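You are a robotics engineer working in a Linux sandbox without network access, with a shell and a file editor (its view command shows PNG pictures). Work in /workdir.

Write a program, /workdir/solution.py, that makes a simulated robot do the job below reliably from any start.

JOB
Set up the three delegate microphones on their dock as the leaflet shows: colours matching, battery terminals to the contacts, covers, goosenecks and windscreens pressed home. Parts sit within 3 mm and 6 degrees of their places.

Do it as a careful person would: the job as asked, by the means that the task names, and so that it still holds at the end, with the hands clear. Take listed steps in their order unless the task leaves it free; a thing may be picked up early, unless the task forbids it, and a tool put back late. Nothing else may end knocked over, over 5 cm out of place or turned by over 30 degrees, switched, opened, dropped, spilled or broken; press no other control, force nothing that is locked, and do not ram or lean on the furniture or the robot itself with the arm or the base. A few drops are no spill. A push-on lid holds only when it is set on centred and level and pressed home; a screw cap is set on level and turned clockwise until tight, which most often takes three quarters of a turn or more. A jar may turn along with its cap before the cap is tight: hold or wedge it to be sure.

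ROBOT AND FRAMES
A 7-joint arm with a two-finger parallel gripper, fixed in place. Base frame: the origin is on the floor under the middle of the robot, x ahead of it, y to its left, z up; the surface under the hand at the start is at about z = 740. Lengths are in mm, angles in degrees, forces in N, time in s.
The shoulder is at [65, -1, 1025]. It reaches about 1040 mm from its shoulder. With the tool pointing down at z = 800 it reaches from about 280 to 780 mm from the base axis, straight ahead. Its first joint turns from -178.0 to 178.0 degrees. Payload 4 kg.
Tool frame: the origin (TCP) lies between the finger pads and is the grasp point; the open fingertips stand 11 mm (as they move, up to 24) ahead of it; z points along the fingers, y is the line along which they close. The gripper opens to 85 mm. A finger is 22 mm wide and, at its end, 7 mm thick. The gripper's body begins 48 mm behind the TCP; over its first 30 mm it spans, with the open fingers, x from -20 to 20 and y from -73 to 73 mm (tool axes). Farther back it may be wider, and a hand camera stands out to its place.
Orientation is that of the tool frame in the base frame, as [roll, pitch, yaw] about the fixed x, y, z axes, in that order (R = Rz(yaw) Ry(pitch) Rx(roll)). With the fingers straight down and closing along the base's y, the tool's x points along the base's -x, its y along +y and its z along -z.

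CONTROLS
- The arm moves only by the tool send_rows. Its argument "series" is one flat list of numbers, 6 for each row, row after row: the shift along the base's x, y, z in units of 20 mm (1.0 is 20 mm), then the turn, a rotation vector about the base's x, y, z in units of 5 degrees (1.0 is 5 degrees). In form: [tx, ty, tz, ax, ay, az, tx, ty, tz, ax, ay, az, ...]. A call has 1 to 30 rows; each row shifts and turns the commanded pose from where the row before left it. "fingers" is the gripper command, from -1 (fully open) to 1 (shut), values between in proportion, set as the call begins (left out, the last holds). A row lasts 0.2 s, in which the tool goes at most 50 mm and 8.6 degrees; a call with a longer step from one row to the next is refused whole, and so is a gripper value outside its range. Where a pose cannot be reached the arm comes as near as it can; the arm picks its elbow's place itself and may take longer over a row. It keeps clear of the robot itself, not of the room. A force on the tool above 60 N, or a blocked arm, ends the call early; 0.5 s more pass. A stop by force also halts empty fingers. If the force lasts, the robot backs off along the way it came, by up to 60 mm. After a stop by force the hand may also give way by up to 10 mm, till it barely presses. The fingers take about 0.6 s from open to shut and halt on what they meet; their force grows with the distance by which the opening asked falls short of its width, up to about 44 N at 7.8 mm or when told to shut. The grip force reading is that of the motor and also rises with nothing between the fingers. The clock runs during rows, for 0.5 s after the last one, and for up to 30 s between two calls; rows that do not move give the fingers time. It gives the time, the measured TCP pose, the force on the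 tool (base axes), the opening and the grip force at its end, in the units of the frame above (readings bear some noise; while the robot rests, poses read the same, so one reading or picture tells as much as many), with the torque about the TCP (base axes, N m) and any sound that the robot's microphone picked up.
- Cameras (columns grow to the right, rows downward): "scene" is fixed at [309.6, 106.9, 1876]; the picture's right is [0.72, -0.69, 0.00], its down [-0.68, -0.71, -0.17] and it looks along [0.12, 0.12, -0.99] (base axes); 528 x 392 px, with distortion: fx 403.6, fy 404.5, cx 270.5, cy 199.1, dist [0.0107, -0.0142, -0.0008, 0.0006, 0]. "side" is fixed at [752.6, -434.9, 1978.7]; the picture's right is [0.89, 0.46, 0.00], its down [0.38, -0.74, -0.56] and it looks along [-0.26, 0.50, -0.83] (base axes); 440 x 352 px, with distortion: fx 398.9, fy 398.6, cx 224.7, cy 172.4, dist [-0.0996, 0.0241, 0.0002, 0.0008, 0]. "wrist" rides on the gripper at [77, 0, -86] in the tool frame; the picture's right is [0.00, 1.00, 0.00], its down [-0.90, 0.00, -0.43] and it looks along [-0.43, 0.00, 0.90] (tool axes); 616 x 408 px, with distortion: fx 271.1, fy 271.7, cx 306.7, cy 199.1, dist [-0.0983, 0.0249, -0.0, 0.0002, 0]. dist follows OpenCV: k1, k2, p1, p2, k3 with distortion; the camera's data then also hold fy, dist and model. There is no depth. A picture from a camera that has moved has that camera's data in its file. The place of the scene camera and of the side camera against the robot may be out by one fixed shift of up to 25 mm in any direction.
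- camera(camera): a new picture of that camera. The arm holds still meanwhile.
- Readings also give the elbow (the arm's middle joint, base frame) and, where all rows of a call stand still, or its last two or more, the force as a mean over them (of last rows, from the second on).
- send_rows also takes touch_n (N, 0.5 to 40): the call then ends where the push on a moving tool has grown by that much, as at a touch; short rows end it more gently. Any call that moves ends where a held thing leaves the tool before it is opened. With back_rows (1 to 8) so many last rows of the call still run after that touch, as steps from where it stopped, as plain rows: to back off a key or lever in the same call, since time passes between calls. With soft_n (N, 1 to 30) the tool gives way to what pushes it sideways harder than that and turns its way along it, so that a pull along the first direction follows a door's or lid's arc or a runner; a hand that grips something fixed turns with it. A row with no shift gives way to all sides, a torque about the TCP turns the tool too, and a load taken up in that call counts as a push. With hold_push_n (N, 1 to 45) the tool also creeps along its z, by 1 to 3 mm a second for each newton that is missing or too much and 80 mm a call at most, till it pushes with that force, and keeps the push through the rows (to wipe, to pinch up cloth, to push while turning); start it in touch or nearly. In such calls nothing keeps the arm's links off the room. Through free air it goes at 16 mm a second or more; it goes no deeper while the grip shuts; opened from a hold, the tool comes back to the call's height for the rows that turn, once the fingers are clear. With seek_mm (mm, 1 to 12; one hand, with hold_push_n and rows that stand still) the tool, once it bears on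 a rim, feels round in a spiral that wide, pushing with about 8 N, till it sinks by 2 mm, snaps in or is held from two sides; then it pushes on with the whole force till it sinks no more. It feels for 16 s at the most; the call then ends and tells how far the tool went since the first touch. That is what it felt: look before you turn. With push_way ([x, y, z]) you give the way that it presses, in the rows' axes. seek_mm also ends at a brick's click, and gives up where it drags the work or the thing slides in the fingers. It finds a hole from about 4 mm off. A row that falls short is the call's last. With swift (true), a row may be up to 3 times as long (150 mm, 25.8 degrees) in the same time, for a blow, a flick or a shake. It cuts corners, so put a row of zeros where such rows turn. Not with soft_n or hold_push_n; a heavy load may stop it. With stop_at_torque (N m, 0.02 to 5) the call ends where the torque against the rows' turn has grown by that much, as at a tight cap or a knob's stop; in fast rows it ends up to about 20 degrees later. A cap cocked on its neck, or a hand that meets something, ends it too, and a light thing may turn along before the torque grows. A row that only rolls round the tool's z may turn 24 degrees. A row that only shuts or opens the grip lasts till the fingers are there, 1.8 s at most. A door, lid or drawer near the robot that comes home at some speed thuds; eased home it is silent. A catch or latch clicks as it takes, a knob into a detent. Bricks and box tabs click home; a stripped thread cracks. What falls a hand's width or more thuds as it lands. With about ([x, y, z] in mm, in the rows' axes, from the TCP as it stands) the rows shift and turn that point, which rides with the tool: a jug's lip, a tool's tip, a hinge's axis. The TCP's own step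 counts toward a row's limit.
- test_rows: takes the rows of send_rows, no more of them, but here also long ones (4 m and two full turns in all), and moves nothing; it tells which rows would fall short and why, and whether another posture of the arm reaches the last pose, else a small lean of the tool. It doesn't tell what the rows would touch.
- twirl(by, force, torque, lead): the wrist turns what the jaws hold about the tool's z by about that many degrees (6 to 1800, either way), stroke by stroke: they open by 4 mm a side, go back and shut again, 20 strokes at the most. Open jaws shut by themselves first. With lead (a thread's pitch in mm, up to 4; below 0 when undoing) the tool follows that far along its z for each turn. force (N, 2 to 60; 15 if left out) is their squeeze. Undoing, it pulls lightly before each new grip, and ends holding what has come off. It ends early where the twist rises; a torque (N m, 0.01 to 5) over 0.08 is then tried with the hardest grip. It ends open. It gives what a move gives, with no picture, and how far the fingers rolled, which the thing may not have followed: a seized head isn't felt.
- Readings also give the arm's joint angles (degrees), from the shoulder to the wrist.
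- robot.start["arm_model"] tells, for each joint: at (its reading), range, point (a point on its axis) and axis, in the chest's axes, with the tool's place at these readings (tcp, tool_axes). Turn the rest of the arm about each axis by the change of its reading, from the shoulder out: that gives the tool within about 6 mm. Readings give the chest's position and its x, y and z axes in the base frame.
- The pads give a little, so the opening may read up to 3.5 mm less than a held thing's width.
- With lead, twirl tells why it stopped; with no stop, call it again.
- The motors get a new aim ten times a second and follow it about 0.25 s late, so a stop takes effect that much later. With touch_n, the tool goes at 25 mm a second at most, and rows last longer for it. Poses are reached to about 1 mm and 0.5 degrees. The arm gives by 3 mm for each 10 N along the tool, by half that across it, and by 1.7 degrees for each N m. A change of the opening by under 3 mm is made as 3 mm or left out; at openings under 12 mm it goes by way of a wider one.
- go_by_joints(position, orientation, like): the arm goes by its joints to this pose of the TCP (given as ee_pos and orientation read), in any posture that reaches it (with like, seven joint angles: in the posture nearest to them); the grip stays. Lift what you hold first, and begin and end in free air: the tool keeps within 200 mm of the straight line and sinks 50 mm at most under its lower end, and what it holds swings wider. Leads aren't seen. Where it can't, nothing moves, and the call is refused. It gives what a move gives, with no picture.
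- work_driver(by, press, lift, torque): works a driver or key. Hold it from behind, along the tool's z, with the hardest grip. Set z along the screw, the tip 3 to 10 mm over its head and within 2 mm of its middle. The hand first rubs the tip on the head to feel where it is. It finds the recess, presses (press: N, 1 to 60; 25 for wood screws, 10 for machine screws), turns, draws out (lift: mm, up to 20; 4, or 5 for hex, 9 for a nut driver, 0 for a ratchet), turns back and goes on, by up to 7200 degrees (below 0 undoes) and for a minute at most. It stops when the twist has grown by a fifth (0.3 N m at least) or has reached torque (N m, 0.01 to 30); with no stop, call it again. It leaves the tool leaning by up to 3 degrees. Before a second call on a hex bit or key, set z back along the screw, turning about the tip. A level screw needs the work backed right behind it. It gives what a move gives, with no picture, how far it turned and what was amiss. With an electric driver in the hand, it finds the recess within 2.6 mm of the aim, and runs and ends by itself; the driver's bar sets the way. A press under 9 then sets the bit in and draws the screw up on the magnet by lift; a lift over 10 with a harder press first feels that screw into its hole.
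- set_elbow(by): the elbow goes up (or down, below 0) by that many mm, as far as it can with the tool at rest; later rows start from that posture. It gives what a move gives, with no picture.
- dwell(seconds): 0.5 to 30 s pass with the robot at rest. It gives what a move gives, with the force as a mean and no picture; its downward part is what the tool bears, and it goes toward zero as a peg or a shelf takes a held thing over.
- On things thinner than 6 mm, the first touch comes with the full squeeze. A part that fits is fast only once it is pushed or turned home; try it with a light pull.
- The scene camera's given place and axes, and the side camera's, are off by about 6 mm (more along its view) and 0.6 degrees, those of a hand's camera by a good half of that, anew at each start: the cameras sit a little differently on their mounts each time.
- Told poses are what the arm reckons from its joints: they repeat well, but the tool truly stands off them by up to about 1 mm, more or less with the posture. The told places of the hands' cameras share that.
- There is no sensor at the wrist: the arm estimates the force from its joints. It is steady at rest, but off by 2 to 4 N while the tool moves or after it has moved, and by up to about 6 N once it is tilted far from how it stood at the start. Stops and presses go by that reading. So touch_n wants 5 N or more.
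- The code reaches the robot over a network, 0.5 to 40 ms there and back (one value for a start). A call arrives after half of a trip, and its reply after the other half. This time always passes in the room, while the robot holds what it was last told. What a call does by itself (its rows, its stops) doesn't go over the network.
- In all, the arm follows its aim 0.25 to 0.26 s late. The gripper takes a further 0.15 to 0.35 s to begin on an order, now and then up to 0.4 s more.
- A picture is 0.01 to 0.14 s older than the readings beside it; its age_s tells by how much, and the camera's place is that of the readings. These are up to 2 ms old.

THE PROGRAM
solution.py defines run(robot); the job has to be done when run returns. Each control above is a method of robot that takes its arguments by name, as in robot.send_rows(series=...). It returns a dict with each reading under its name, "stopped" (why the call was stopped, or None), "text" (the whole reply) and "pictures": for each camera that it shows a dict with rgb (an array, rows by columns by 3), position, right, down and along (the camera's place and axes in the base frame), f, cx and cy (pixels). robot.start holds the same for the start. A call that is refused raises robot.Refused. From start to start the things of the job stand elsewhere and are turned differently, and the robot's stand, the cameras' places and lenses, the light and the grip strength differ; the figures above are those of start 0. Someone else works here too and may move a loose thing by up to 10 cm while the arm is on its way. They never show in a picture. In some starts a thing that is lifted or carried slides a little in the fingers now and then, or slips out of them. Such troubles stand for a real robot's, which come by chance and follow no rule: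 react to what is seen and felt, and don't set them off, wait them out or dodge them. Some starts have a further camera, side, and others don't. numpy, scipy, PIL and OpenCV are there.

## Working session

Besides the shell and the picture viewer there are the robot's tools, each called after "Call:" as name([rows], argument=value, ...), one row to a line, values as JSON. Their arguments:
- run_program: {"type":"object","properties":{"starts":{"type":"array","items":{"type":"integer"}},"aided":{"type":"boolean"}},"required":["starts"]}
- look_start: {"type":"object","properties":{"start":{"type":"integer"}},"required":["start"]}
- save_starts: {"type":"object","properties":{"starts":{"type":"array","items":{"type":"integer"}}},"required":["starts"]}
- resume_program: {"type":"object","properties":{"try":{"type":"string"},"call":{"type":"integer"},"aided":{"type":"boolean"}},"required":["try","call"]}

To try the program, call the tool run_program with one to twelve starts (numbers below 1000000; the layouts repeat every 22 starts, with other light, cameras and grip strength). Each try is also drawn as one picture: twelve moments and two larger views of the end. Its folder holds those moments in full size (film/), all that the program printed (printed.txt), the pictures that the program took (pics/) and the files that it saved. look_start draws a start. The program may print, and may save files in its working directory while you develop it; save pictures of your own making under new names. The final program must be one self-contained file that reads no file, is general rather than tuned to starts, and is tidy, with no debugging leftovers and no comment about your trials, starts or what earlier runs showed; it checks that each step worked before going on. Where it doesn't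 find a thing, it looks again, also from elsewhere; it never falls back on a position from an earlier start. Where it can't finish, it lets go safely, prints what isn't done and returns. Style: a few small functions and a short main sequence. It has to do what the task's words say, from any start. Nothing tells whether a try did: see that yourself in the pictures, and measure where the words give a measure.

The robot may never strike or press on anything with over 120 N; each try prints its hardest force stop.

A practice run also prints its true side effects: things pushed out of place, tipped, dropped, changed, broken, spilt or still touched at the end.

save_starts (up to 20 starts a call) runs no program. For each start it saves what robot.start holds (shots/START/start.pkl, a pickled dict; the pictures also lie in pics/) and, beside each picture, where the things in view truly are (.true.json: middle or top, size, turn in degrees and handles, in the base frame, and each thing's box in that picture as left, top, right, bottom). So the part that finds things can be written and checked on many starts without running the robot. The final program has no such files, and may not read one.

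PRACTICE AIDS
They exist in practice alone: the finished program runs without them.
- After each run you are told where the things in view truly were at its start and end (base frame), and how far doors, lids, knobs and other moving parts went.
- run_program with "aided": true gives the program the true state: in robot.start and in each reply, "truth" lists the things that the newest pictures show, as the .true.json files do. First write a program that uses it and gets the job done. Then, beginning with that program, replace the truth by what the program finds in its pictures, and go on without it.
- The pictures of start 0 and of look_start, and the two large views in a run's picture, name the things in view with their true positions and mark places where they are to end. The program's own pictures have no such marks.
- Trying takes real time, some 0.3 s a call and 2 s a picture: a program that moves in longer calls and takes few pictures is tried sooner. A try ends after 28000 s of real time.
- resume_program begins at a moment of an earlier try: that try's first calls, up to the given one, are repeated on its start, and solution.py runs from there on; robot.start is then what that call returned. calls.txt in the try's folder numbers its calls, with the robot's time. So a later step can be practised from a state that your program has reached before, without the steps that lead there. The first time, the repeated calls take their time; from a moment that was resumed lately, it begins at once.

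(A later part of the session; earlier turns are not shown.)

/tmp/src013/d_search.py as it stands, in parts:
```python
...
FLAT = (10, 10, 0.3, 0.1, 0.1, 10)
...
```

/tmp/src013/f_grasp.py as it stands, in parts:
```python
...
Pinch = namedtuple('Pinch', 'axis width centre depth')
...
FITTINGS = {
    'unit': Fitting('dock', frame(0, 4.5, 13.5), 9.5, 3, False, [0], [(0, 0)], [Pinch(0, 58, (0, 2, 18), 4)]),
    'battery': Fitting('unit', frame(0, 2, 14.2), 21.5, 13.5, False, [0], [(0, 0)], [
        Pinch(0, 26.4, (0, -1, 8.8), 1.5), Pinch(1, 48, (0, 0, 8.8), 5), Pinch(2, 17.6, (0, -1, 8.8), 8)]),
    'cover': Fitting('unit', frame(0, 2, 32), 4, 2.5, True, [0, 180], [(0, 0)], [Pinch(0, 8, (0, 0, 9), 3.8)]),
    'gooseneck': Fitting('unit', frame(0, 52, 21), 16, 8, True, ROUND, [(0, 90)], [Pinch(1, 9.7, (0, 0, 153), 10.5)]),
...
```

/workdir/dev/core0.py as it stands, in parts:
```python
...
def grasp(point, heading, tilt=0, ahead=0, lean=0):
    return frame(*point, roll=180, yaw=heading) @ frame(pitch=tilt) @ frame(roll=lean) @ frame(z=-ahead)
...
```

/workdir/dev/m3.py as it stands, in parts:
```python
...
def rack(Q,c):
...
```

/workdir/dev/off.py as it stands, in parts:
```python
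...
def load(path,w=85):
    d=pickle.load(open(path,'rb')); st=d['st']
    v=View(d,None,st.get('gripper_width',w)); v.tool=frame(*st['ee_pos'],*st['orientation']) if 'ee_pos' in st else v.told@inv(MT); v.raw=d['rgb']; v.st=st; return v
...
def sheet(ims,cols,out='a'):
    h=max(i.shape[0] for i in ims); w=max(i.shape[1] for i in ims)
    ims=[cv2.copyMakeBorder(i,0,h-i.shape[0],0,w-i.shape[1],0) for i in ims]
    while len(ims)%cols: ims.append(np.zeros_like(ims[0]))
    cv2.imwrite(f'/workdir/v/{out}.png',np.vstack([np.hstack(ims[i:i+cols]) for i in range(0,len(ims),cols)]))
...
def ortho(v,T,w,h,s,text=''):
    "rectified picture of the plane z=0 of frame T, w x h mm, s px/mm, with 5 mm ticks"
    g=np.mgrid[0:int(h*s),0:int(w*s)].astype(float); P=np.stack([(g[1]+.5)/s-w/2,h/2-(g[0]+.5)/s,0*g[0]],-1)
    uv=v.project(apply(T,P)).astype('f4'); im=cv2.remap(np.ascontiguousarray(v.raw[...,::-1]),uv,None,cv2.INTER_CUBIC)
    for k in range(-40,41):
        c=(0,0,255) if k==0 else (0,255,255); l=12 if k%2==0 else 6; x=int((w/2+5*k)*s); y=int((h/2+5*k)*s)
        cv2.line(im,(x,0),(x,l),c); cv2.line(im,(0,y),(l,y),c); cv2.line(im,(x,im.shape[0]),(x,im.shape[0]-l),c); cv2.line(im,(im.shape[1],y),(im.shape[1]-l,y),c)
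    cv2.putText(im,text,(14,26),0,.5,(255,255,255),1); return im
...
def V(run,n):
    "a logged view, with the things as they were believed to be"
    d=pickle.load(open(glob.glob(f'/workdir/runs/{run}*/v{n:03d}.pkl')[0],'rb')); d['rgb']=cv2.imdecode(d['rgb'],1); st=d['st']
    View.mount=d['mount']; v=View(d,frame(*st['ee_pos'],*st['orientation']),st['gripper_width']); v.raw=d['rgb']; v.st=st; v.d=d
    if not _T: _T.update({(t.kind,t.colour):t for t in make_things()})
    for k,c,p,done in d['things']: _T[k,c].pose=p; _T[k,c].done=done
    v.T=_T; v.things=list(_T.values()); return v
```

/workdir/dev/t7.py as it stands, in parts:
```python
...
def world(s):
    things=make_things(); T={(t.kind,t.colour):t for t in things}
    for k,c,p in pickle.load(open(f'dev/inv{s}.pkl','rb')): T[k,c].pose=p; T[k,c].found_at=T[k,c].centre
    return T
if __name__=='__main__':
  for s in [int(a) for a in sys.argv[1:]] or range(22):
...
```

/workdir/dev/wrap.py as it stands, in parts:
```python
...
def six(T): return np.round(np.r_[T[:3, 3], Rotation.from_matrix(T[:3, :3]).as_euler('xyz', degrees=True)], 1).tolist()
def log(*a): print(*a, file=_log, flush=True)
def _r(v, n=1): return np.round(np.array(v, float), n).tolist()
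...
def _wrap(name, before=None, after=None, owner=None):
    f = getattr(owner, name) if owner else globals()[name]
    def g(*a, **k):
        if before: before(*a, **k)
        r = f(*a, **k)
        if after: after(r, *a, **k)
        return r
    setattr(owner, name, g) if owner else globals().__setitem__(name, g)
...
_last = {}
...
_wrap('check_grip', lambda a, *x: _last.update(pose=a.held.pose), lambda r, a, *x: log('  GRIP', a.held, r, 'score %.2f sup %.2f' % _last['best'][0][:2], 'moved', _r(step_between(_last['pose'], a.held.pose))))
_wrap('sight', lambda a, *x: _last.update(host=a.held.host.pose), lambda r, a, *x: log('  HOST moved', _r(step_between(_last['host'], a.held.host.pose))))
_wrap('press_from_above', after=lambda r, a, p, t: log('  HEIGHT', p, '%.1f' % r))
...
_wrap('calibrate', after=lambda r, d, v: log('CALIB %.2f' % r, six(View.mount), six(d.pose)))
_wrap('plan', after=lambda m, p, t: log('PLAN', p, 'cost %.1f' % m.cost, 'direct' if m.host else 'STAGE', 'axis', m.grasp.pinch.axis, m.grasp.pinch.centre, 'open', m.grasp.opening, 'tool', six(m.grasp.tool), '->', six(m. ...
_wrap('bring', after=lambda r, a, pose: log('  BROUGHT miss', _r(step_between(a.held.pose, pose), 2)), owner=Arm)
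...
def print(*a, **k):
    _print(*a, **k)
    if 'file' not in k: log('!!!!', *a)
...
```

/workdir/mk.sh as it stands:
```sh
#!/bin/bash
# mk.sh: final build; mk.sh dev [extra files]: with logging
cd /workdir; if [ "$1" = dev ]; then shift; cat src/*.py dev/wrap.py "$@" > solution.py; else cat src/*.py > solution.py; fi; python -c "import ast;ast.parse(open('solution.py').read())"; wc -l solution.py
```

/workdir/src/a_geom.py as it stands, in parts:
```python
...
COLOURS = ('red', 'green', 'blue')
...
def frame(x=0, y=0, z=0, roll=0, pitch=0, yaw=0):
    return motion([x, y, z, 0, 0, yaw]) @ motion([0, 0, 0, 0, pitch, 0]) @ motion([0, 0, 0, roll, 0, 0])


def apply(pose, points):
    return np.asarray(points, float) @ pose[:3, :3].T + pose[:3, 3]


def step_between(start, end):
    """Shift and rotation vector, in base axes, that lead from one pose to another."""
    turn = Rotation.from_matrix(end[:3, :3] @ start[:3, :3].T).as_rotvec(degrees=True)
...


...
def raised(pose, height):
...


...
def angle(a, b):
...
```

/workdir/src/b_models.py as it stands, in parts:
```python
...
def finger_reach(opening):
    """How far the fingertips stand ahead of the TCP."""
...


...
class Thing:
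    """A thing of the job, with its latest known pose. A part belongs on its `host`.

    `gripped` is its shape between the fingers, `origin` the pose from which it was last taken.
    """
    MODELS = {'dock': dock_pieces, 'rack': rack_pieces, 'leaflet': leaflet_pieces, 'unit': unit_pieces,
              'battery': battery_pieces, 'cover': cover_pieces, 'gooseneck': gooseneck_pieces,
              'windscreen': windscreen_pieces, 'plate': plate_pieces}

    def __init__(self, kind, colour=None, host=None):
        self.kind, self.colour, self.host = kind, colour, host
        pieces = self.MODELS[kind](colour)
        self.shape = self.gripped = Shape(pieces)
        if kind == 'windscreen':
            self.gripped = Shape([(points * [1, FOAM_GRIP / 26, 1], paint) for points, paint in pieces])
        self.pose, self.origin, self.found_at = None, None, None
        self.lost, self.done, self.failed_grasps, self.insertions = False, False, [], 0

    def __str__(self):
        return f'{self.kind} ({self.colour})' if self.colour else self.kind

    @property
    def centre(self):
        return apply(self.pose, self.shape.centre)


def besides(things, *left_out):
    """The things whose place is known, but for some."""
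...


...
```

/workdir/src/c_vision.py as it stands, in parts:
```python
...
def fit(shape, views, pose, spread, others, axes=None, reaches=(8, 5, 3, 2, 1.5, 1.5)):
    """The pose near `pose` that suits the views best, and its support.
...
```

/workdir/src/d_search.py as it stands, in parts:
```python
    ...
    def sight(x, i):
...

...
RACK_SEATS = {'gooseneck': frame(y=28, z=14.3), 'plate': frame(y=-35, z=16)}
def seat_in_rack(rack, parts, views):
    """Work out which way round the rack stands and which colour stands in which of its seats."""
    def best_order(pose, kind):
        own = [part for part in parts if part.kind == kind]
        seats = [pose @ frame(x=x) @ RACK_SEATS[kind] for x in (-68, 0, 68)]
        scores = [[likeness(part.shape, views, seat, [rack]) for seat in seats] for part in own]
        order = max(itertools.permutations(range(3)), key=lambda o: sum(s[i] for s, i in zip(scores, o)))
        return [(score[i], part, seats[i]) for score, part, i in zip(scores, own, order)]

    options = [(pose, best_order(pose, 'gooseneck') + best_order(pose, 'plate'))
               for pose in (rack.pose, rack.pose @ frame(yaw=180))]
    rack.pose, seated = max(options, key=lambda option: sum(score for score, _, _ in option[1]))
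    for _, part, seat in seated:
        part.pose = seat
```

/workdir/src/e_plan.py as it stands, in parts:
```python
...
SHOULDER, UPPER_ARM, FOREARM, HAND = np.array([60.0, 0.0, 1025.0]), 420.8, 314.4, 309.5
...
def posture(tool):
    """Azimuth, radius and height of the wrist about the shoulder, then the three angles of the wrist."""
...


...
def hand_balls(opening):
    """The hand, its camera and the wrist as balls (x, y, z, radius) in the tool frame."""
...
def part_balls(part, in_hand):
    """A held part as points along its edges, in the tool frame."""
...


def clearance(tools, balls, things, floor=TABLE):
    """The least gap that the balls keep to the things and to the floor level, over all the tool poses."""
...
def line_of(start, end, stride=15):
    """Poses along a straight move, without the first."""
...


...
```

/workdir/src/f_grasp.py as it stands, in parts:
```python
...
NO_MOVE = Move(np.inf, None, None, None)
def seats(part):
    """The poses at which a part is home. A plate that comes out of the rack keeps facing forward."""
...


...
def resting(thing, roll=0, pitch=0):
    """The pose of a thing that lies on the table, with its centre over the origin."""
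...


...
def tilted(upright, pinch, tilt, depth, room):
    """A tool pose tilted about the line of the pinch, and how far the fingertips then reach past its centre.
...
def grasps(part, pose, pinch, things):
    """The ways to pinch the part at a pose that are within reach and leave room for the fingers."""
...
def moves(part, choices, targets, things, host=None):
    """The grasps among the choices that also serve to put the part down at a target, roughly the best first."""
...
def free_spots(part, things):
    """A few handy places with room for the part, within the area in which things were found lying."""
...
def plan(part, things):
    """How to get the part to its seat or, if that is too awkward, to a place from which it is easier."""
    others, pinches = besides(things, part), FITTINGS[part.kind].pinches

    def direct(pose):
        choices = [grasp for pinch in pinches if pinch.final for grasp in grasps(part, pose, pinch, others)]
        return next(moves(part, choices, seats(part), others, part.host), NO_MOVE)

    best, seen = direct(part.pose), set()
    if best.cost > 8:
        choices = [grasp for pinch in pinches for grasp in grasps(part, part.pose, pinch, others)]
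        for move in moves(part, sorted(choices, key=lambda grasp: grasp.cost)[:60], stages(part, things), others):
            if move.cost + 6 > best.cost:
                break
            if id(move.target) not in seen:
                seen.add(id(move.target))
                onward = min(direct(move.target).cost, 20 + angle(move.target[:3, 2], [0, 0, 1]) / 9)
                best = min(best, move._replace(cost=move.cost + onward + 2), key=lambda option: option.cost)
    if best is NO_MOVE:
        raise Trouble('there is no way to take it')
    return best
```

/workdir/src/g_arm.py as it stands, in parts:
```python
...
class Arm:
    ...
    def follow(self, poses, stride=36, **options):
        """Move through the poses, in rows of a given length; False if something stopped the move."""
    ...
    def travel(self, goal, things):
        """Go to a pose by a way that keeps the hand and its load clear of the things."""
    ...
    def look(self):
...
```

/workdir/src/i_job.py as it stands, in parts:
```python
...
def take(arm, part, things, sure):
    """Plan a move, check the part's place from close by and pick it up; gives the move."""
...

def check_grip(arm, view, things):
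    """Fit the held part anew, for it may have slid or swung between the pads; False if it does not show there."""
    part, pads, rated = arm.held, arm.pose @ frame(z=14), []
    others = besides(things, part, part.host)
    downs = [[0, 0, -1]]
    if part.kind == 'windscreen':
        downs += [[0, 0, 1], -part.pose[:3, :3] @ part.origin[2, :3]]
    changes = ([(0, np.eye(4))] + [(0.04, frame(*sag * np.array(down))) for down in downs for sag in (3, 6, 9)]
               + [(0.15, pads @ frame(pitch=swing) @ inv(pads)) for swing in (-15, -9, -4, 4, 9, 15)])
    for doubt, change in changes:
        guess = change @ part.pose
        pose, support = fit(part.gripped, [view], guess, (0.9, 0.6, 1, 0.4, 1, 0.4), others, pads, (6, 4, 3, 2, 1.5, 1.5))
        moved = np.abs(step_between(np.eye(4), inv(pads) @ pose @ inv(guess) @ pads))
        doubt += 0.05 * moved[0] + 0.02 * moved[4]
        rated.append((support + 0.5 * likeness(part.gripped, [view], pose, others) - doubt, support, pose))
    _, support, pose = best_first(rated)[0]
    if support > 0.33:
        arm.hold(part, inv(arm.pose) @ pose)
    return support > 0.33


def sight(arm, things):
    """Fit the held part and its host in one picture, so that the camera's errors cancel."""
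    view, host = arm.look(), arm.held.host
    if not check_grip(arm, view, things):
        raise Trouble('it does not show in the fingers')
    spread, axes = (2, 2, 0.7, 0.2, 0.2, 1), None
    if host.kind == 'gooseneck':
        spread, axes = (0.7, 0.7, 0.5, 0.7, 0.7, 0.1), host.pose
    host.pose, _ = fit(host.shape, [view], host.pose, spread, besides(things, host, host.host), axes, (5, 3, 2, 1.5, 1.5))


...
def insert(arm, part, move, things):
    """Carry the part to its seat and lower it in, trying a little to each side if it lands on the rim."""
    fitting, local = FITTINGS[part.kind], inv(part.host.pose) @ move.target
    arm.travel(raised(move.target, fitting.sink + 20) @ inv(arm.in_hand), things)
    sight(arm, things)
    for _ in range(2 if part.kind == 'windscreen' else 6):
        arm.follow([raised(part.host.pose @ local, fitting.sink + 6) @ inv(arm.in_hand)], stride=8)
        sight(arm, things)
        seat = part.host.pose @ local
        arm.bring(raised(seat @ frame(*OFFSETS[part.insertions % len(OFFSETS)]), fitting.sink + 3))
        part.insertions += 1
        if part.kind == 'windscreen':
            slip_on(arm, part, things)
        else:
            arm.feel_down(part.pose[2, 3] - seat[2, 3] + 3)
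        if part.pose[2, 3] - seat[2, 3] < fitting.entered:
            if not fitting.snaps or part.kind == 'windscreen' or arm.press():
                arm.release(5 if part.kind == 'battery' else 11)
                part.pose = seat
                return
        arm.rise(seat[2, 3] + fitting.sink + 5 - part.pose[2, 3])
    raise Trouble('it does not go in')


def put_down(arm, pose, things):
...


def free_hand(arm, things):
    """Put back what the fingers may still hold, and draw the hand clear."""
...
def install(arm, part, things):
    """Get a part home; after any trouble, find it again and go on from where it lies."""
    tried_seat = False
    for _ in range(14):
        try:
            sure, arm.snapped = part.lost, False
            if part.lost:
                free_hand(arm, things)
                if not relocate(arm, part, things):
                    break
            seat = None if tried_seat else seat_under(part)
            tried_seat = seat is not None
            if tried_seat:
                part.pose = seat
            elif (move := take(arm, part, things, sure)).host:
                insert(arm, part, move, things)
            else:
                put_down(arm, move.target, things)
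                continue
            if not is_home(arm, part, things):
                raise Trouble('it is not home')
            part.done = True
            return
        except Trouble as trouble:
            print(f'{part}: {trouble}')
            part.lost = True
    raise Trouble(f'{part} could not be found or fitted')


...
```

```bash
cd /workdir && cat > dev/t9.py <<'EOF'
exec(open('dev/t7.py').read().split("if __name__")[0])
rng=np.random.default_rng(int(sys.argv[1]))
# lowest pad corner check
for tilt in (-57,-32,32,57):
    p=Pinch(0,26.4,(0,0,0),(4,),True); tool,ahead=tilted(frame(roll=180),p,tilt,4,2.0)
    print(tilt,round(ahead,1),apply(tool,[(x,0,finger_reach(26.4)) for x in (-11,11)])[:,2].round(1),apply(inv(tool),[0,0,0]).round(1))
CASES=[('unit',(90,0)),('unit',(0,90)),('unit',(0,180)),('battery',(0,90)),('battery',(0,180)),('battery',(90,0)),('cover',(0,180)),('cover',(0,155)),('cover',(158,0)),('gooseneck',(0,90)),('gooseneck',(0,0)),('windscreen',(0,0)),('plate',(90,0)),('plate',(-90,0))]
for s in [int(a) for a in sys.argv[2:]]:
    line=f'{s}:\n'
    for k,rest in CASES:
        T=world(s); things=list(T.values()); part=T[k,'green']; t0=time.time()
        for o in things:
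            if o is part: break
            if o.host: o.pose=seats(o)[0]; o.done=True
        part.origin=part.pose; xy=part.centre[:2]
        for _ in range(200):
            pose=frame(*(xy+rng.normal(0,50,2)),yaw=rng.uniform(0,360))@resting(part,*rest)
            if clearance([pose],part_balls(part,np.eye(4)),besides(things,part),-np.inf)>3: break
        part.pose=pose; line+=f'  {k}{rest} r{norm(part.centre[:2]-SHOULDER[:2]):.0f}'
        for i in range(4):
            try: m=plan(part,things)
            except Trouble as e: line+=f' <{e}>'; break
            tool=m.target@inv(m.grasp.in_hand)
            line+=' | %.0f'%m.cost+'[%.0f/%.0f]'%(angle(m.grasp.tool[:3,2],[0,0,-1]),angle(tool[:3,2],[0,0,-1]))+f' ax{m.grasp.pinch.axis}'+('' if m.host else ' STAGE%s'%six(m.target)[3:5].round())
            if m.host: break
            part.pose=m.target
            if 20<angle(m.target[:3,2],[0,0,1])<70: part.pose=frame(*part.centre[:2],yaw=six(m.target)[5])@resting(part)
        line+=' t%.0f\n'%(time.time()-t0)
    print(line,flush=True)
EOF
export OMP_NUM_THREADS=1 OPENBLAS_NUM_THREADS=1; (timeout 560 python dev/t9.py 1 2 5 > /tmp/a.txt 2>&1 &); timeout 560 python dev/t9.py 2 0 13 > /tmp/b.txt 2>&1; sleep 10; cat /tmp/a.txt; tail -n +5 /tmp/b.txt
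```

```text
<sys>:0: UserWarning: Gimbal lock detected. Setting third angle to zero since it is not possible to uniquely determine all angles.
-57 1.8 [16.5 -2. ] [ 9.8  0.  22.1]
-32 1.2 [ 9.7 -2. ] [ 9.1  0.  22.8]
32 1.2 [-2.   9.7] [-9.1  0.  22.8]
57 1.8 [-2.  16.5] [-9.8  0.  22.1]
2:
  unit(90, 0) r683 | 32[0/0] ax2 STAGE[90.  0.] | 10[45/45] ax0 STAGE[0. 0.] | 0[0/0] ax0 t4
  unit(0, 90) r647 | 8[0/45] ax2 STAGE[ 0. 45.] | 0[0/0] ax0 t1
  unit(0, 180) r652 | 35[10/80] ax0 STAGE[90.  0.] | 9[45/45] ax0 STAGE[0. 0.] | 0[0/0] ax0 t4
  battery(0, 90) r617 | 7[20/70] ax1 STAGE[0. 0.] | 1[0/0] ax0 t2
  battery(0, 180) r587 | 38[20/70] ax1 STAGE[120. -90.] | 10[20/70] ax1 STAGE[0. 0.] | 4[0/0] ax0 t3
  battery(90, 0) r568 | 8[20/70] ax0 STAGE[0. 0.] | 1[0/0] ax0 t2
  cover(0, 180) r364 | 14[45/80] ax0 STAGE[-55.   0.] | 2[0/0] ax0 t1
  cover(0, 155) r354 | 18[50/80] ax0 STAGE[55.  0.] | 2[0/0] ax0 t1
  cover(158, 0) r302 | 12[45/58] ax0 STAGE[55.  0.] | 2[0/0] ax0 t1
  gooseneck(0, 90) r603 | 4[0/90] ax1 t0
  gooseneck(0, 0) r598 | 0[0/0] ax1 t1
  windscreen(0, 0) r262 | 1[10/10] ax1 t1
  plate(90, 0) r395 | 33[0/0] ax2 STAGE[90.  0.] | 32[0/0] ax2 STAGE[90.  0.] | 32[0/0] ax2 STAGE[90.  0.] | 32[0/0] ax2 STAGE[90.  0.] t14
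  plate(-90, 0) r339 | 32[0/0] ax0 STAGE[-90.   0.] | 32[0/0] ax0 STAGE[-90.   0.] | 32[0/0] ax0 STAGE[-90.   0.] | 32[0/0] ax0 STAGE[-90.   0.] t14

57 1.8 [-2.  16.5] [-9.8  0.  22.1]
0:
  unit(90, 0) r672 | 9[45/45] ax0 STAGE[0. 0.] | 0[0/0] ax0 t2
  unit(0, 90) r759 <there is no way to take it> t0
  unit(0, 180) r727 | 36[20/70] ax0 STAGE[90.  0.] | 18[32/68] ax2 STAGE[-0. 45.] | 0[0/0] ax0 t4
  battery(0, 90) r347 | 11[20/70] ax1 STAGE[0. 0.] | 3[0/0] ax0 t2
  battery(0, 180) r291 | 37[20/70] ax1 STAGE[  0. -90.] | 7[20/70] ax1 STAGE[0. 0.] | 1[0/0] ax0 t3
  battery(90, 0) r345 | 8[20/70] ax0 STAGE[0. 0.] | 1[0/0] ax0 t2
  cover(0, 180) r296 | 39[68/57] ax1 STAGE[ 0. 55.] | 2[0/0] ax0 t1
  cover(0, 155) r349 | 19[50/80] ax0 STAGE[-55.   0.] | 2[0/0] ax0 t1
  cover(158, 0) r345 | 13[45/58] ax0 STAGE[55.  0.] | 2[0/0] ax0 t1
  gooseneck(0, 90) r788 | 8[20/20] ax1 STAGE[-0. 90.] | 4[0/90] ax1 t1
  gooseneck(0, 0) r786 | 2[20/20] ax1 t0
  windscreen(0, 0) r551 | 0[0/0] ax1 t1
  plate(90, 0) r506 | 9[0/0] ax0 STAGE[90.  0.] | 7[57/33] ax0 t4
  plate(-90, 0) r529 | 9[0/0] ax0 STAGE[-90.   0.] | 7[57/33] ax0 t4

13:
  unit(90, 0) r450 | 9[45/45] ax0 STAGE[0. 0.] | 0[0/0] ax0 t2
  unit(0, 90) r369 | 7[0/45] ax2 STAGE[ 0. 45.] | 2[0/0] ax0 t1
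  unit(0, 180) r370 | 36[10/80] ax0 STAGE[-90.   0.] | 13[45/60] ax0 STAGE[ 0. 45.] | 0[0/0] ax0 t4
  battery(0, 90) r427 | 10[32/58] ax1 STAGE[0. 0.] | 2[0/0] ax0 t2
  battery(0, 180) r378 | 37[20/70] ax1 STAGE[-60. -90.] | 7[20/70] ax1 STAGE[0. 0.] | 1[0/0] ax0 t4
  battery(90, 0) r325 | 7[20/70] ax0 STAGE[0. 0.] | 1[0/0] ax0 t2
  cover(0, 180) r382 | 14[45/80] ax0 STAGE[-55.   0.] | 2[0/0] ax0 t1
  cover(0, 155) r395 | 19[50/80] ax0 STAGE[-55.   0.] | 2[0/0] ax0 t1
  cover(158, 0) r517 | 12[32/71] ax0 STAGE[55.  0.] | 2[0/0] ax0 t2
  gooseneck(0, 90) r842 <there is no way to take it> t0
  gooseneck(0, 0) r882 | 4[45/45] ax1 t0
  windscreen(0, 0) r548 | 2[20/20] ax1 t1
  plate(90, 0) r672 | 7[0/0] ax0 STAGE[90.  0.] | 5[20/70] ax0 t2
  plate(-90, 0) r605 | 7[68/22] ax0 t0
```

```bash
cd /workdir && cat > /tmp/p.py <<'EOF'
exec(open('dev/t7.py').read().split("if __name__")[0])
for s in range(22):
  T=world(s); things=list(T.values()); line=f'{s}: dock {six(T["dock",None].pose)[[0,1,5]].round()}'
  for c in COLOURS:
    T=world(s); things=list(T.values())
    part=T['plate',c]
    for o in things:
        if o is part: break
        if o.host: o.pose=seats(o)[0]; o.done=True
    part.origin=part.pose; others=besides(things,part); best=[]
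    for spot in free_spots(part,things)[:2]:
      for yaw in range(0,360,45):
        pose=frame(*spot,yaw=yaw)@resting(part,90,0)
        ch=[g for p in FITTINGS['plate'].pinches if p.final for g in grasps(part,pose,p,others)]
        m=next(moves(part,ch,seats(part),others,part.host),NO_MOVE); best.append(m.cost)
    line+=' %s min %.0f n%d'%(c[0],min(best),np.sum(np.array(best)<20))
  print(line,flush=True)
EOF
export OMP_NUM_THREADS=1 OPENBLAS_NUM_THREADS=1; python /tmp/p.py
```

```text
0: dock [497. 249. -45.] r min inf n0 g min 7 n7 b min 5 n16
1: dock [517. 274. -50.] r min inf n0 g min inf n0 b min 7 n16
2: dock [507.  50. -90.] r min 7 n6 g min inf n0 b min inf n0
3: dock [461. -87. -80.] r min inf n0 g min 9 n5 b min 5 n16
4: dock [ 513. -111.  -84.] r min inf n0 g min 7 n5 b min 5 n16
5: dock [397. 368.  41.] r min 5 n12 g min 5 n13 b min 4 n15
6: dock [469. 330. -49.] r min inf n0 g min inf n0 b min 8 n5
7: dock [ 540. -202. -100.] r min inf n0 g min 8 n5 b min 6 n16
8: dock [518. 284. -39.] r min inf n0 g min 7 n16 b min 5 n16
9: dock [529. 276. -50.] r min inf n0 g min 8 n6 b min 6 n16
10: dock [ 544. -147.   92.] r min 9 n4 g min 6 n4 b min 6 n4
11: dock [446. -67. -88.] r min inf n0 g min inf n0 b min 6 n16
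12: dock [422. 238. -94.] r min 4 n15 g min 5 n15 b min inf n0
13: dock [641. 276. -45.] r min 7 n9 g min 5 n16 b min 5 n16
14: dock [442. 328. -47.] r min inf n0 g min inf n0 b min 8 n6
15: dock [487. 315. -42.] r min inf n0 g min 8 n5 b min 6 n16
16: dock [485. 394. -57.] r min 5 n16 g min 8 n7 b min 12 n7
17: dock [442. 385. 122.] r min 10 n5 g min inf n0 b min inf n0
18: dock [560.  66.  -0.] r min 5 n14 g min 5 n14 b min 4 n16
19: dock [463. 330. -50.] r min inf n0 g min inf n0 b min 8 n7
20: dock [541. 355. -44.] r min 11 n6 g min 8 n8 b min 6 n16
21: dock [556. 352. 134.] r min inf n0 g min inf n0 b min inf n0
```

```bash
cd /workdir && cat > /tmp/p.py <<'EOF'
exec(open('dev/t7.py').read().split("if __name__")[0])
st=pickle.load(open('shots/0/start.pkl','rb')); print([j['range'] for j in st['arm_model']['joints']] if 'joints' in st['arm_model'] else st['arm_model'])
for s,c in ((0,'red'),(2,'green'),(11,'red'),(21,'green'),(17,'green'),(14,'green')):
    T=world(s); things=list(T.values())
    part=T['plate',c]
    for o in things:
        if o is part: break
        if o.host: o.pose=seats(o)[0]; o.done=True
    seat=seats(part)[0]; others=besides(things,part,part.host); print(s,c)
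    for lean in (22,33,-22):
      for flip in (0,180):
        tool=seat@frame(z=32)@frame(roll=lean)@frame(roll=180,yaw=90)@frame(yaw=flip)@frame(z=-18)
        print('  ',lean,flip,'cam up' if tool[2,0]>0 else 'cam down',posture(tool).round(),'span %.0f'%np.hypot(*posture(tool)[1:3]),'clear %.0f'%clearance(line_of(raised(tool,63),tool),hand_balls(56),others,-np.inf))
EOF
export OMP_NUM_THREADS=1 OPENBLAS_NUM_THREADS=1; python /tmp/p.py
```

```text
{'at': [81.59, 16.74, -0.9, 93.39, 0.32, 69.88, 97.36], 'range': [[-175.0, 175.0], [-126.0, 126.0], [-175.0, 175.0], [2.0, 145.0], [-175.0, 175.0], [-117.0, 117.0], [-175.0, 175.0]], 'point': [[60.0, 0.0, -128.4], [65.3, -0.8, 0.0], [80.5, 58.2, 201.5], [83.0, 119.0, 403.0], [102.1, 313.9, 331.3], [114.8, 412.5, 294.8], [114.8, 412.5, 127.3]], 'axis': [[0.0, 0.0, 1.0], [-0.9893, 0.1462, 0.0], [-0.0421, -0.285, -0.9576], [-0.9913, 0.1313, 0.0045], [-0.1218, -0.931, 0.3441], [-0.9916, 0.1294, -0.0007], [-0.0007, 0.0003, 1.0]], 'slides': [False, False, False, False, False, False, False], 'tcp': [114.9, 412.5, -14.7], 'tool_axes': [[-1.0, 0.0013, -0.0007], [0.0013, 1.0, -0.0003], [0.0007, -0.0003, -1.0]]}
0 red
   22 0 cam up [ 38. 309.  87.  73.   3. -79.] span 320 clear 30
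   22 180 cam down [ 38. 309.  87.  73.   3. 101.] span 320 clear 30
   33 0 cam up [  37.  253.   58.  169.   24. -177.] span 260 clear 31
   33 180 cam down [ 37. 253.  58. 169.  24.   3.] span 260 clear 31
   -22 0 cam down [ 41. 553.  87.  -1.  73.  -3.] span 560 clear -24
   -22 180 cam up [ 41. 553.  87.  -1.  73. 177.] span 560 clear -7
2 green
   22 0 cam up [  11.  273.   86. -127.    5.  137.] span 286 clear 29
   22 180 cam down [  11.  273.   86. -127.    5.  -43.] span 286 clear 29
   33 0 cam up [  13.  218.   57. -165.   30.  178.] span 226 clear 25
   33 180 cam down [  13.  218.   57. -165.   30.   -2.] span 226 clear 25
   -22 0 cam down [  6. 516.  86.   2.  68.   4.] span 523 clear -24
   -22 180 cam up [   6.  516.   86.    2.   68. -176.] span 523 clear -7
11 red
   22 0 cam up [   6.  204.   86. -173.   11.  176.] span 222 clear 30
   22 180 cam down [   6.  204.   86. -173.   11.   -4.] span 222 clear 30
   33 0 cam up [   7.  149.   57. -176.   44. -179.] span 159 clear 31
   33 180 cam down [   7.  149.   57. -176.   44.    1.] span 159 clear 31
   -22 0 cam down [  4. 450.  86.   1.  60.   1.] span 458 clear -24
   -22 180 cam up [   4.  450.   86.    1.   60. -179.] span 458 clear -7
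21 green
   22 0 cam up [ 37. 785.  86.  -3. 118. 172.] span 790 clear 29
   22 180 cam down [ 37. 785.  86.  -3. 118.  -8.] span 790 clear 29
   33 0 cam up [ 38. 840.  57.  -4. 127. 172.] span 842 clear 25
   33 180 cam down [ 38. 840.  57.  -4. 127.  -8.] span 842 clear 7
   -22 0 cam down [ 34. 542.  86.   8.  28. 164.] span 549 clear -24
   -22 180 cam up [ 34. 542.  86.   8.  28. -16.] span 549 clear -7
17 green
   22 0 cam up [  42.  717.   87.    4.  106. -170.] span 723 clear 29
   22 180 cam down [ 42. 717.  87.   4. 106.  10.] span 723 clear 29
   33 0 cam up [  41.  772.   58.    6.  127. -169.] span 775 clear 25
   33 180 cam down [ 41. 772.  58.   6. 127.  11.] span 775 clear 18
   -22 0 cam down [  47.  477.   87.  -16.   21. -151.] span 485 clear -24
   -22 180 cam up [ 47. 477.  87. -16.  21.  29.] span 485 clear -7
14 green
   22 0 cam up [ 40. 325.  87.  23.   3. -26.] span 337 clear 29
   22 180 cam down [ 40. 325.  87.  23.   3. 154.] span 337 clear 29
   33 0 cam up [  39.  270.   58.  175.   22. -178.] span 276 clear 25
   33 180 cam down [ 39. 270.  58. 175.  22.   2.] span 276 clear 25
   -22 0 cam down [ 41. 570.  87.  -1.  75.  -1.] span 577 clear -24
   -22 180 cam up [ 41. 570.  87.  -1.  75. 179.] span 577 clear -7
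```

```bash
cd /workdir && cat > /tmp/p.py <<'EOF'
exec(open('dev/off.py').read())
ims=[]
for run in ('013_start22','013_start23','013_start26','013_start27','013_start28','013_start30','013_start31','013_start33'):
    n=len(glob.glob(f'runs/{run}/v*.pkl'))
    for i in range(n,n-14,-1):
        v=V(run,i); rack=v.T['rack',None]
        if v.d['held'] is None and norm(v.tool[:2,3]-rack.centre[:2])<110: break
    else: continue
    pose,sup=fit(rack.shape,[v],rack.pose,(2,2,.7,.2,.2,1),besides(v.things,rack),None,(5,3,2,1.5,1.5))
    p=v.T['plate','blue']; pp,s2=fit(p.shape,[v],p.pose,FLAT,[rack])
    print(run,i,'%.2f'%sup,step_between(rack.pose,pose).round(1),'plate in rack',six(inv(pose)@pp),'%.2f'%s2)
    if len(ims)<4: ims.append(ortho(v,pose@frame(0,-35,30),220,50,4,run))
sheet(ims,1)
EOF
export OMP_NUM_THREADS=1 OPENBLAS_NUM_THREADS=1; python /tmp/p.py
```

```text
013_start22 89 0.90 [ 0.1  0.7 -0.   0.   0.1  0.1] plate in rack [ -0.23 -35.13  16.02   0.04  -0.06  -0.33] 0.90
013_start23 90 0.99 [-0.3 -0.5 -0.6  0.   0.1 -0. ] plate in rack [  0.23 -35.17  16.54   0.04  -0.06  -0.02] 0.87
013_start26 92 0.99 [ 0.1  0.1 -0.6  0.   0.  -0.4] plate in rack [  0.16 -35.15  16.62   0.02  -0.02  -0.5 ] 0.91
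013_start27 93 0.97 [-1.4 -0.8 -0.   0.   0.  -0. ] plate in rack [  0.04 -35.    16.03   0.01  -0.02  -0.1 ] 0.86
013_start28 46 0.72 [ 0.8  0.8 -0.1  0.   0.  -0.1] plate in rack [ -0.1  -35.2   16.13  -0.    -0.     0.08] 0.90
013_start30 90 0.97 [-0.7  0.2 -0.3 -0.  -0.  -0.1] plate in rack [ -0.18 -35.1   16.31   0.     0.02  -0.11] 0.95
013_start31 91 0.91 [-0.8 -0.6 -0.5 -0.   0.  -0.1] plate in rack [  0.33 -34.65  16.49   0.02  -0.02   0.72] 0.67
013_start33 90 0.99 [-0.9  0.  -0.5  0.1  0.   0.1] plate in rack [  0.15 -35.24  16.51   0.05  -0.06  -0.25] 0.92
```

View /workdir/v/a.png

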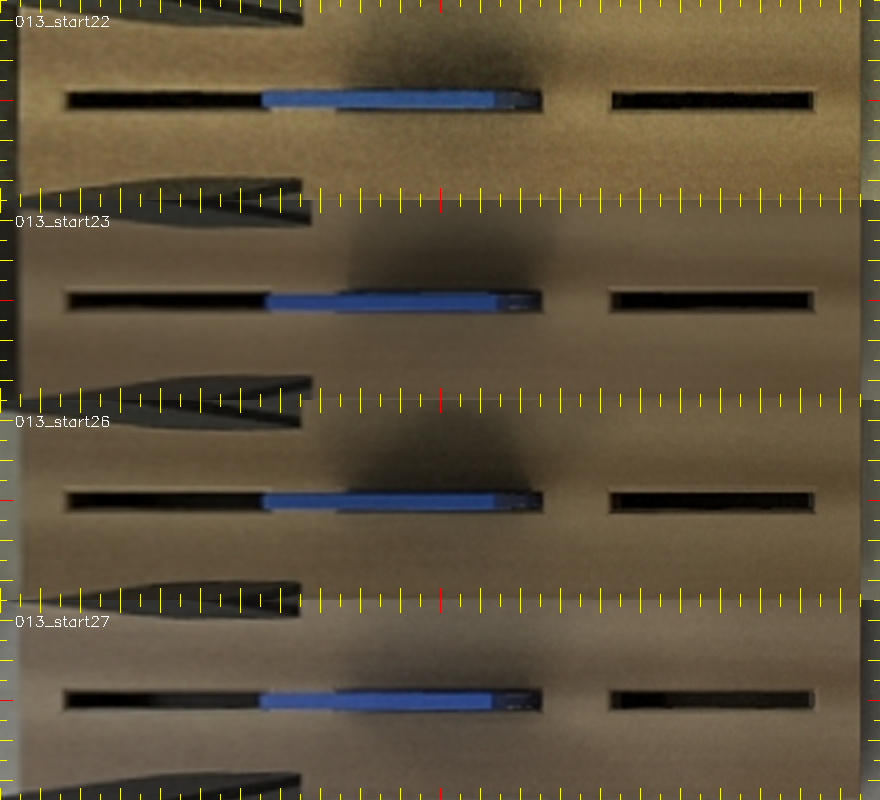

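```bash
cd /workdir && python - <<'EOF'
import re
def sub(f,a,b):
    s=open(f).read(); assert s.count(a)==1,(f,a,s.count(a)); open(f,'w').write(s.replace(a,b))
sub('src/b_models.py','''    `gripped` is its shape between the fingers, `origin` the pose from which it was last taken.
''','''    `gripped` is its shape between the fingers, `origin` the pose from which it was last taken
    and `slot` its pose on the rack, if it came in there.
''')
sub('src/b_models.py',"self.pose, self.origin, self.found_at = None, None, None","self.pose, self.origin, self.slot, self.found_at = None, None, None, None")
sub('src/d_search.py',"        part.pose = seat\n","        part.pose, part.slot = seat, inv(rack.pose) @ seat\n")
sub('src/f_grasp.py','''    others, pinches = besides(things, part), FITTINGS[part.kind].pinches

    def direct(pose):
        choices = [grasp for pinch in pinches if pinch.final for grasp in grasps(part, pose, pinch, others)]
        return next(moves(part, choices, seats(part), others, part.host), NO_MOVE)
''','''    others, pinches, rack = besides(things, part), FITTINGS[part.kind].pinches, things[2]

    def direct(pose):
        choices = [grasp for pinch in pinches if pinch.final for grasp in grasps(part, pose, pinch, others)]
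        home = next(moves(part, choices, seats(part), others, part.host), NO_MOVE)
        if part.kind == 'plate' and home.cost > 6 and abs(pose[2, 2]) < 0.9:  # the rack serves to stand it up
            slots = [rack.pose @ part.slot @ frame(yaw=spin) for spin in (0, 180)]
            return min(home, next(moves(part, choices, slots, others, rack), NO_MOVE), key=lambda move: move.cost)
        return home
''')
sub('src/i_job.py','''def check_grip(arm, view, things):
    """Fit the held part anew, for it may have slid or swung between the pads; False if it does not show there."""
    part, pads, rated = arm.held, arm.pose @ frame(z=14), []
    others = besides(things, part, part.host)
''','''def check_grip(arm, view, things):
    """Fit the held part anew, for it may have slid or swung between the pads; False if it does not show there."""
    part, pads, rated = arm.held, arm.pose @ frame(z=14), []
    others = besides(things, part, part.host)
''')
sub('src/i_job.py','''def sight(arm, things):
    """Fit the held part and its host in one picture, so that the camera's errors cancel."""
    view, host = arm.look(), arm.held.host
''','''def sight(arm, host, things):
    """Fit the held part and its host in one picture, so that the camera's errors cancel."""
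    view = arm.look()
''')
sub('src/i_job.py','''    fitting, local = FITTINGS[part.kind], inv(part.host.pose) @ move.target
    arm.travel(raised(move.target, fitting.sink + 20) @ inv(arm.in_hand), things)
    sight(arm, things)
    for _ in range(2 if part.kind == 'windscreen' else 6):
        arm.follow([raised(part.host.pose @ local, fitting.sink + 6) @ inv(arm.in_hand)], stride=8)
        sight(arm, things)
        seat = part.host.pose @ local
''','''    fitting, host, local = FITTINGS[part.kind], move.host, inv(move.host.pose) @ move.target
    arm.travel(raised(move.target, fitting.sink + 20) @ inv(arm.in_hand), things)
    sight(arm, host, things)
    for _ in range(2 if part.kind == 'windscreen' else 6):
        arm.follow([raised(host.pose @ local, fitting.sink + 6) @ inv(arm.in_hand)], stride=8)
        sight(arm, host, things)
        seat = host.pose @ local
''')
sub('src/i_job.py','''            elif (move := take(arm, part, things, sure)).host:
                insert(arm, part, move, things)
            else:
                put_down(arm, move.target, things)
                continue
''','''            else:
                move = take(arm, part, things, sure)
                if move.host:
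                    insert(arm, part, move, things)
                else:
                    put_down(arm, move.target, things)
                if move.host is not part.host:
                    continue
''')
sub('dev/wrap.py',"_wrap('sight', lambda a, *x: _last.update(host=a.held.host.pose), lambda r, a, *x: log('  HOST moved', _r(step_between(_last['host'], a.held.host.pose))))","_wrap('sight', lambda a, h, t: _last.update(host=h.pose), lambda r, a, h, t: log('  HOST moved', _r(step_between(_last['host'], h.pose))))")
sub('dev/wrap.py',"'direct' if m.host else 'STAGE'","m.host or 'STAGE'")
sub('dev/t7.py',"    return T\n","    for t in things:\n        if t.kind in RACK_SEATS: t.slot=inv(things[2].pose)@t.pose\n    return T\n")
EOF
cat > dev/goon.py <<'EOF'


_install = install
def install(arm, part, things):
    if part.host.host and not part.host.done: return
    if part.kind == 'cover' and not next(t for t in things if (t.kind, t.colour) == ('battery', part.colour)).done: return
    try: _install(arm, part, things)
    except Trouble as trouble:
        print('GAVE UP', trouble)
        with suppress(Trouble): free_hand(arm, things)
EOF
cat > /tmp/p.py <<'EOF'
exec(open('dev/t7.py').read().split("if __name__")[0])
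rng=np.random.default_rng(0)
for s in map(int,sys.argv[1:]):
  line=f'{s}:'; t0=time.time()
  for c in COLOURS:
    T=world(s); things=list(T.values())
    part=T['plate',c]
    for o in things:
        if o is part: break
        if o.host: o.pose=seats(o)[0]; o.done=True
    part.origin=part.pose; xy=(part.centre if rng.random()<.6 else seats(part)[0][:3,3])[:2]
    for _ in range(200):
        pose=frame(*(xy+rng.normal(0,50,2)),yaw=rng.uniform(0,360))@resting(part,90,0)
        if clearance([pose],part_balls(part,np.eye(4)),besides(things,part),-np.inf)>3: break
    part.pose=pose; line+=f'  {c[0]} r{norm(part.centre[:2]-SHOULDER[:2]):.0f}'
    for i in range(4):
        try: m=plan(part,things)
        except Trouble as e: line+=f' <{e}>'; break
        tool=m.target@inv(m.grasp.in_hand)
        line+=' %.0f'%m.cost+'[%.0f/%.0f]'%(angle(m.grasp.tool[:3,2],[0,0,-1]),angle(tool[:3,2],[0,0,-1]))+(m.host.kind if m.host else 'STAGE')
        if m.host is part.host: break
        part.pose=m.target
  print(line,'t%.0f'%(time.time()-t0),flush=True)
EOF
export OMP_NUM_THREADS=1 OPENBLAS_NUM_THREADS=1; (python /tmp/p.py 0 1 2 3 4 5 6 7 8 9 10 > /tmp/a.txt 2>&1 &); python /tmp/p.py 11 12 13 14 15 16 17 18 19 20 21 > /tmp/b.txt 2>&1; sleep 15; cat /tmp/a.txt /tmp/b.txt
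```

```text
0:  r r442 6[45/45]rack 1[0/0]unit  g r719 9[10/10]STAGE 6[32/58]rack 1[0/0]unit  b r382 6[0/90]unit t4
1:  r r667 8[0/0]STAGE 6[45/45]rack 1[0/0]unit  g r411 9[0/0]STAGE 7[32/58]rack 1[0/0]unit  b r601 7[10/80]unit t8
2:  r r549 7[32/58]rack 1[0/0]unit  g r366 8[0/0]STAGE 6[57/33]rack 1[0/0]unit  b r351 6[68/22]rack 1[10/10]unit t5
3:  r r768 9[20/20]STAGE 5[10/80]rack 2[10/10]unit  g r500 7[10/80]rack 1[0/0]unit  b r620 7[0/0]STAGE 5[0/90]unit t7
4:  r r742 10[10/10]STAGE 6[57/33]rack 1[0/0]unit  g r350 9[0/0]STAGE 7[68/22]unit  b r428 7[0/0]STAGE 5[20/70]unit t10
5:  r r299 6[32/58]unit  g r414 7[0/0]STAGE 5[45/45]unit  b r349 6[0/0]STAGE 4[20/70]unit t6
6:  r r732 10[10/10]STAGE 6[45/45]rack 2[0/0]unit  g r408 8[0/0]STAGE 6[32/58]rack 1[0/0]unit  b r398 7[0/0]STAGE 5[32/58]rack 1[10/10]unit t9
7:  r r388 8[0/0]STAGE 6[45/45]rack 2[0/0]unit  g r361 8[20/70]rack 1[0/0]unit  b r544 6[32/58]rack 1[10/10]unit t7
8:  r r765 11[10/10]STAGE 7[45/45]rack 1[0/0]unit  g r376 7[0/90]unit  b r637 6[0/90]unit t4
11:  r r282 9[20/70]rack 1[0/0]unit  g r415 8[0/0]STAGE 6[57/33]rack 1[0/0]unit  b r405 6[10/80]rack 1[10/10]unit t8
12:  r r424 5[20/70]unit  g r537 6[20/70]unit  b r252 7[10/10]STAGE 4[45/45]rack 1[0/0]unit t4
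13:  r r619 8[20/70]rack 4[20/20]unit  g r625 7[20/70]unit  b r582 5[20/70]unit t1
14:  r r389 7[45/45]rack 1[0/0]unit  g r516 8[32/58]rack 1[0/0]unit  b r502 7[32/58]rack 1[10/10]unit t2
15:  r r374 8[0/0]STAGE 6[45/45]rack 2[10/10]unit  g r385 8[32/58]rack 1[0/0]unit  b r627 7[10/80]unit t5
16:  r r607 7[10/80]unit  g r424 7[32/58]rack 1[0/0]unit  b r520 8[10/80]rack 1[10/10]unit t1
17:  r r708 7[32/58]rack 1[0/0]unit  g r508 9[57/33]rack 1[0/0]unit  b r531 6[32/58]rack 0[0/0]unit t5
18:  r r288 6[45/45]unit  g r501 6[20/70]unit  b r399 4[20/70]unit t1
19:  r r685 8[0/0]STAGE 6[32/58]rack 1[0/0]unit  g r388 8[0/0]STAGE 6[57/33]rack 1[0/0]unit  b r521 6[32/58]rack 1[10/10]unit t7
20:  r r763 11[20/70]rack 2[0/0]unit  g r449 9[0/0]STAGE 7[32/58]rack 1[0/0]unit  b r545 7[0/0]STAGE 5[45/45]rack 1[10/10]unit t8
21:  r r766 <there is no way to take it>  g r724 11[10/10]STAGE 8[45/45]rack 1[0/0]unit  b r637 8[0/0]STAGE 6[45/45]rack 0[0/0]unit t8
```

```bash
cd /workdir && ./mk.sh dev dev/goon.py
```

```text
1430 solution.py
```

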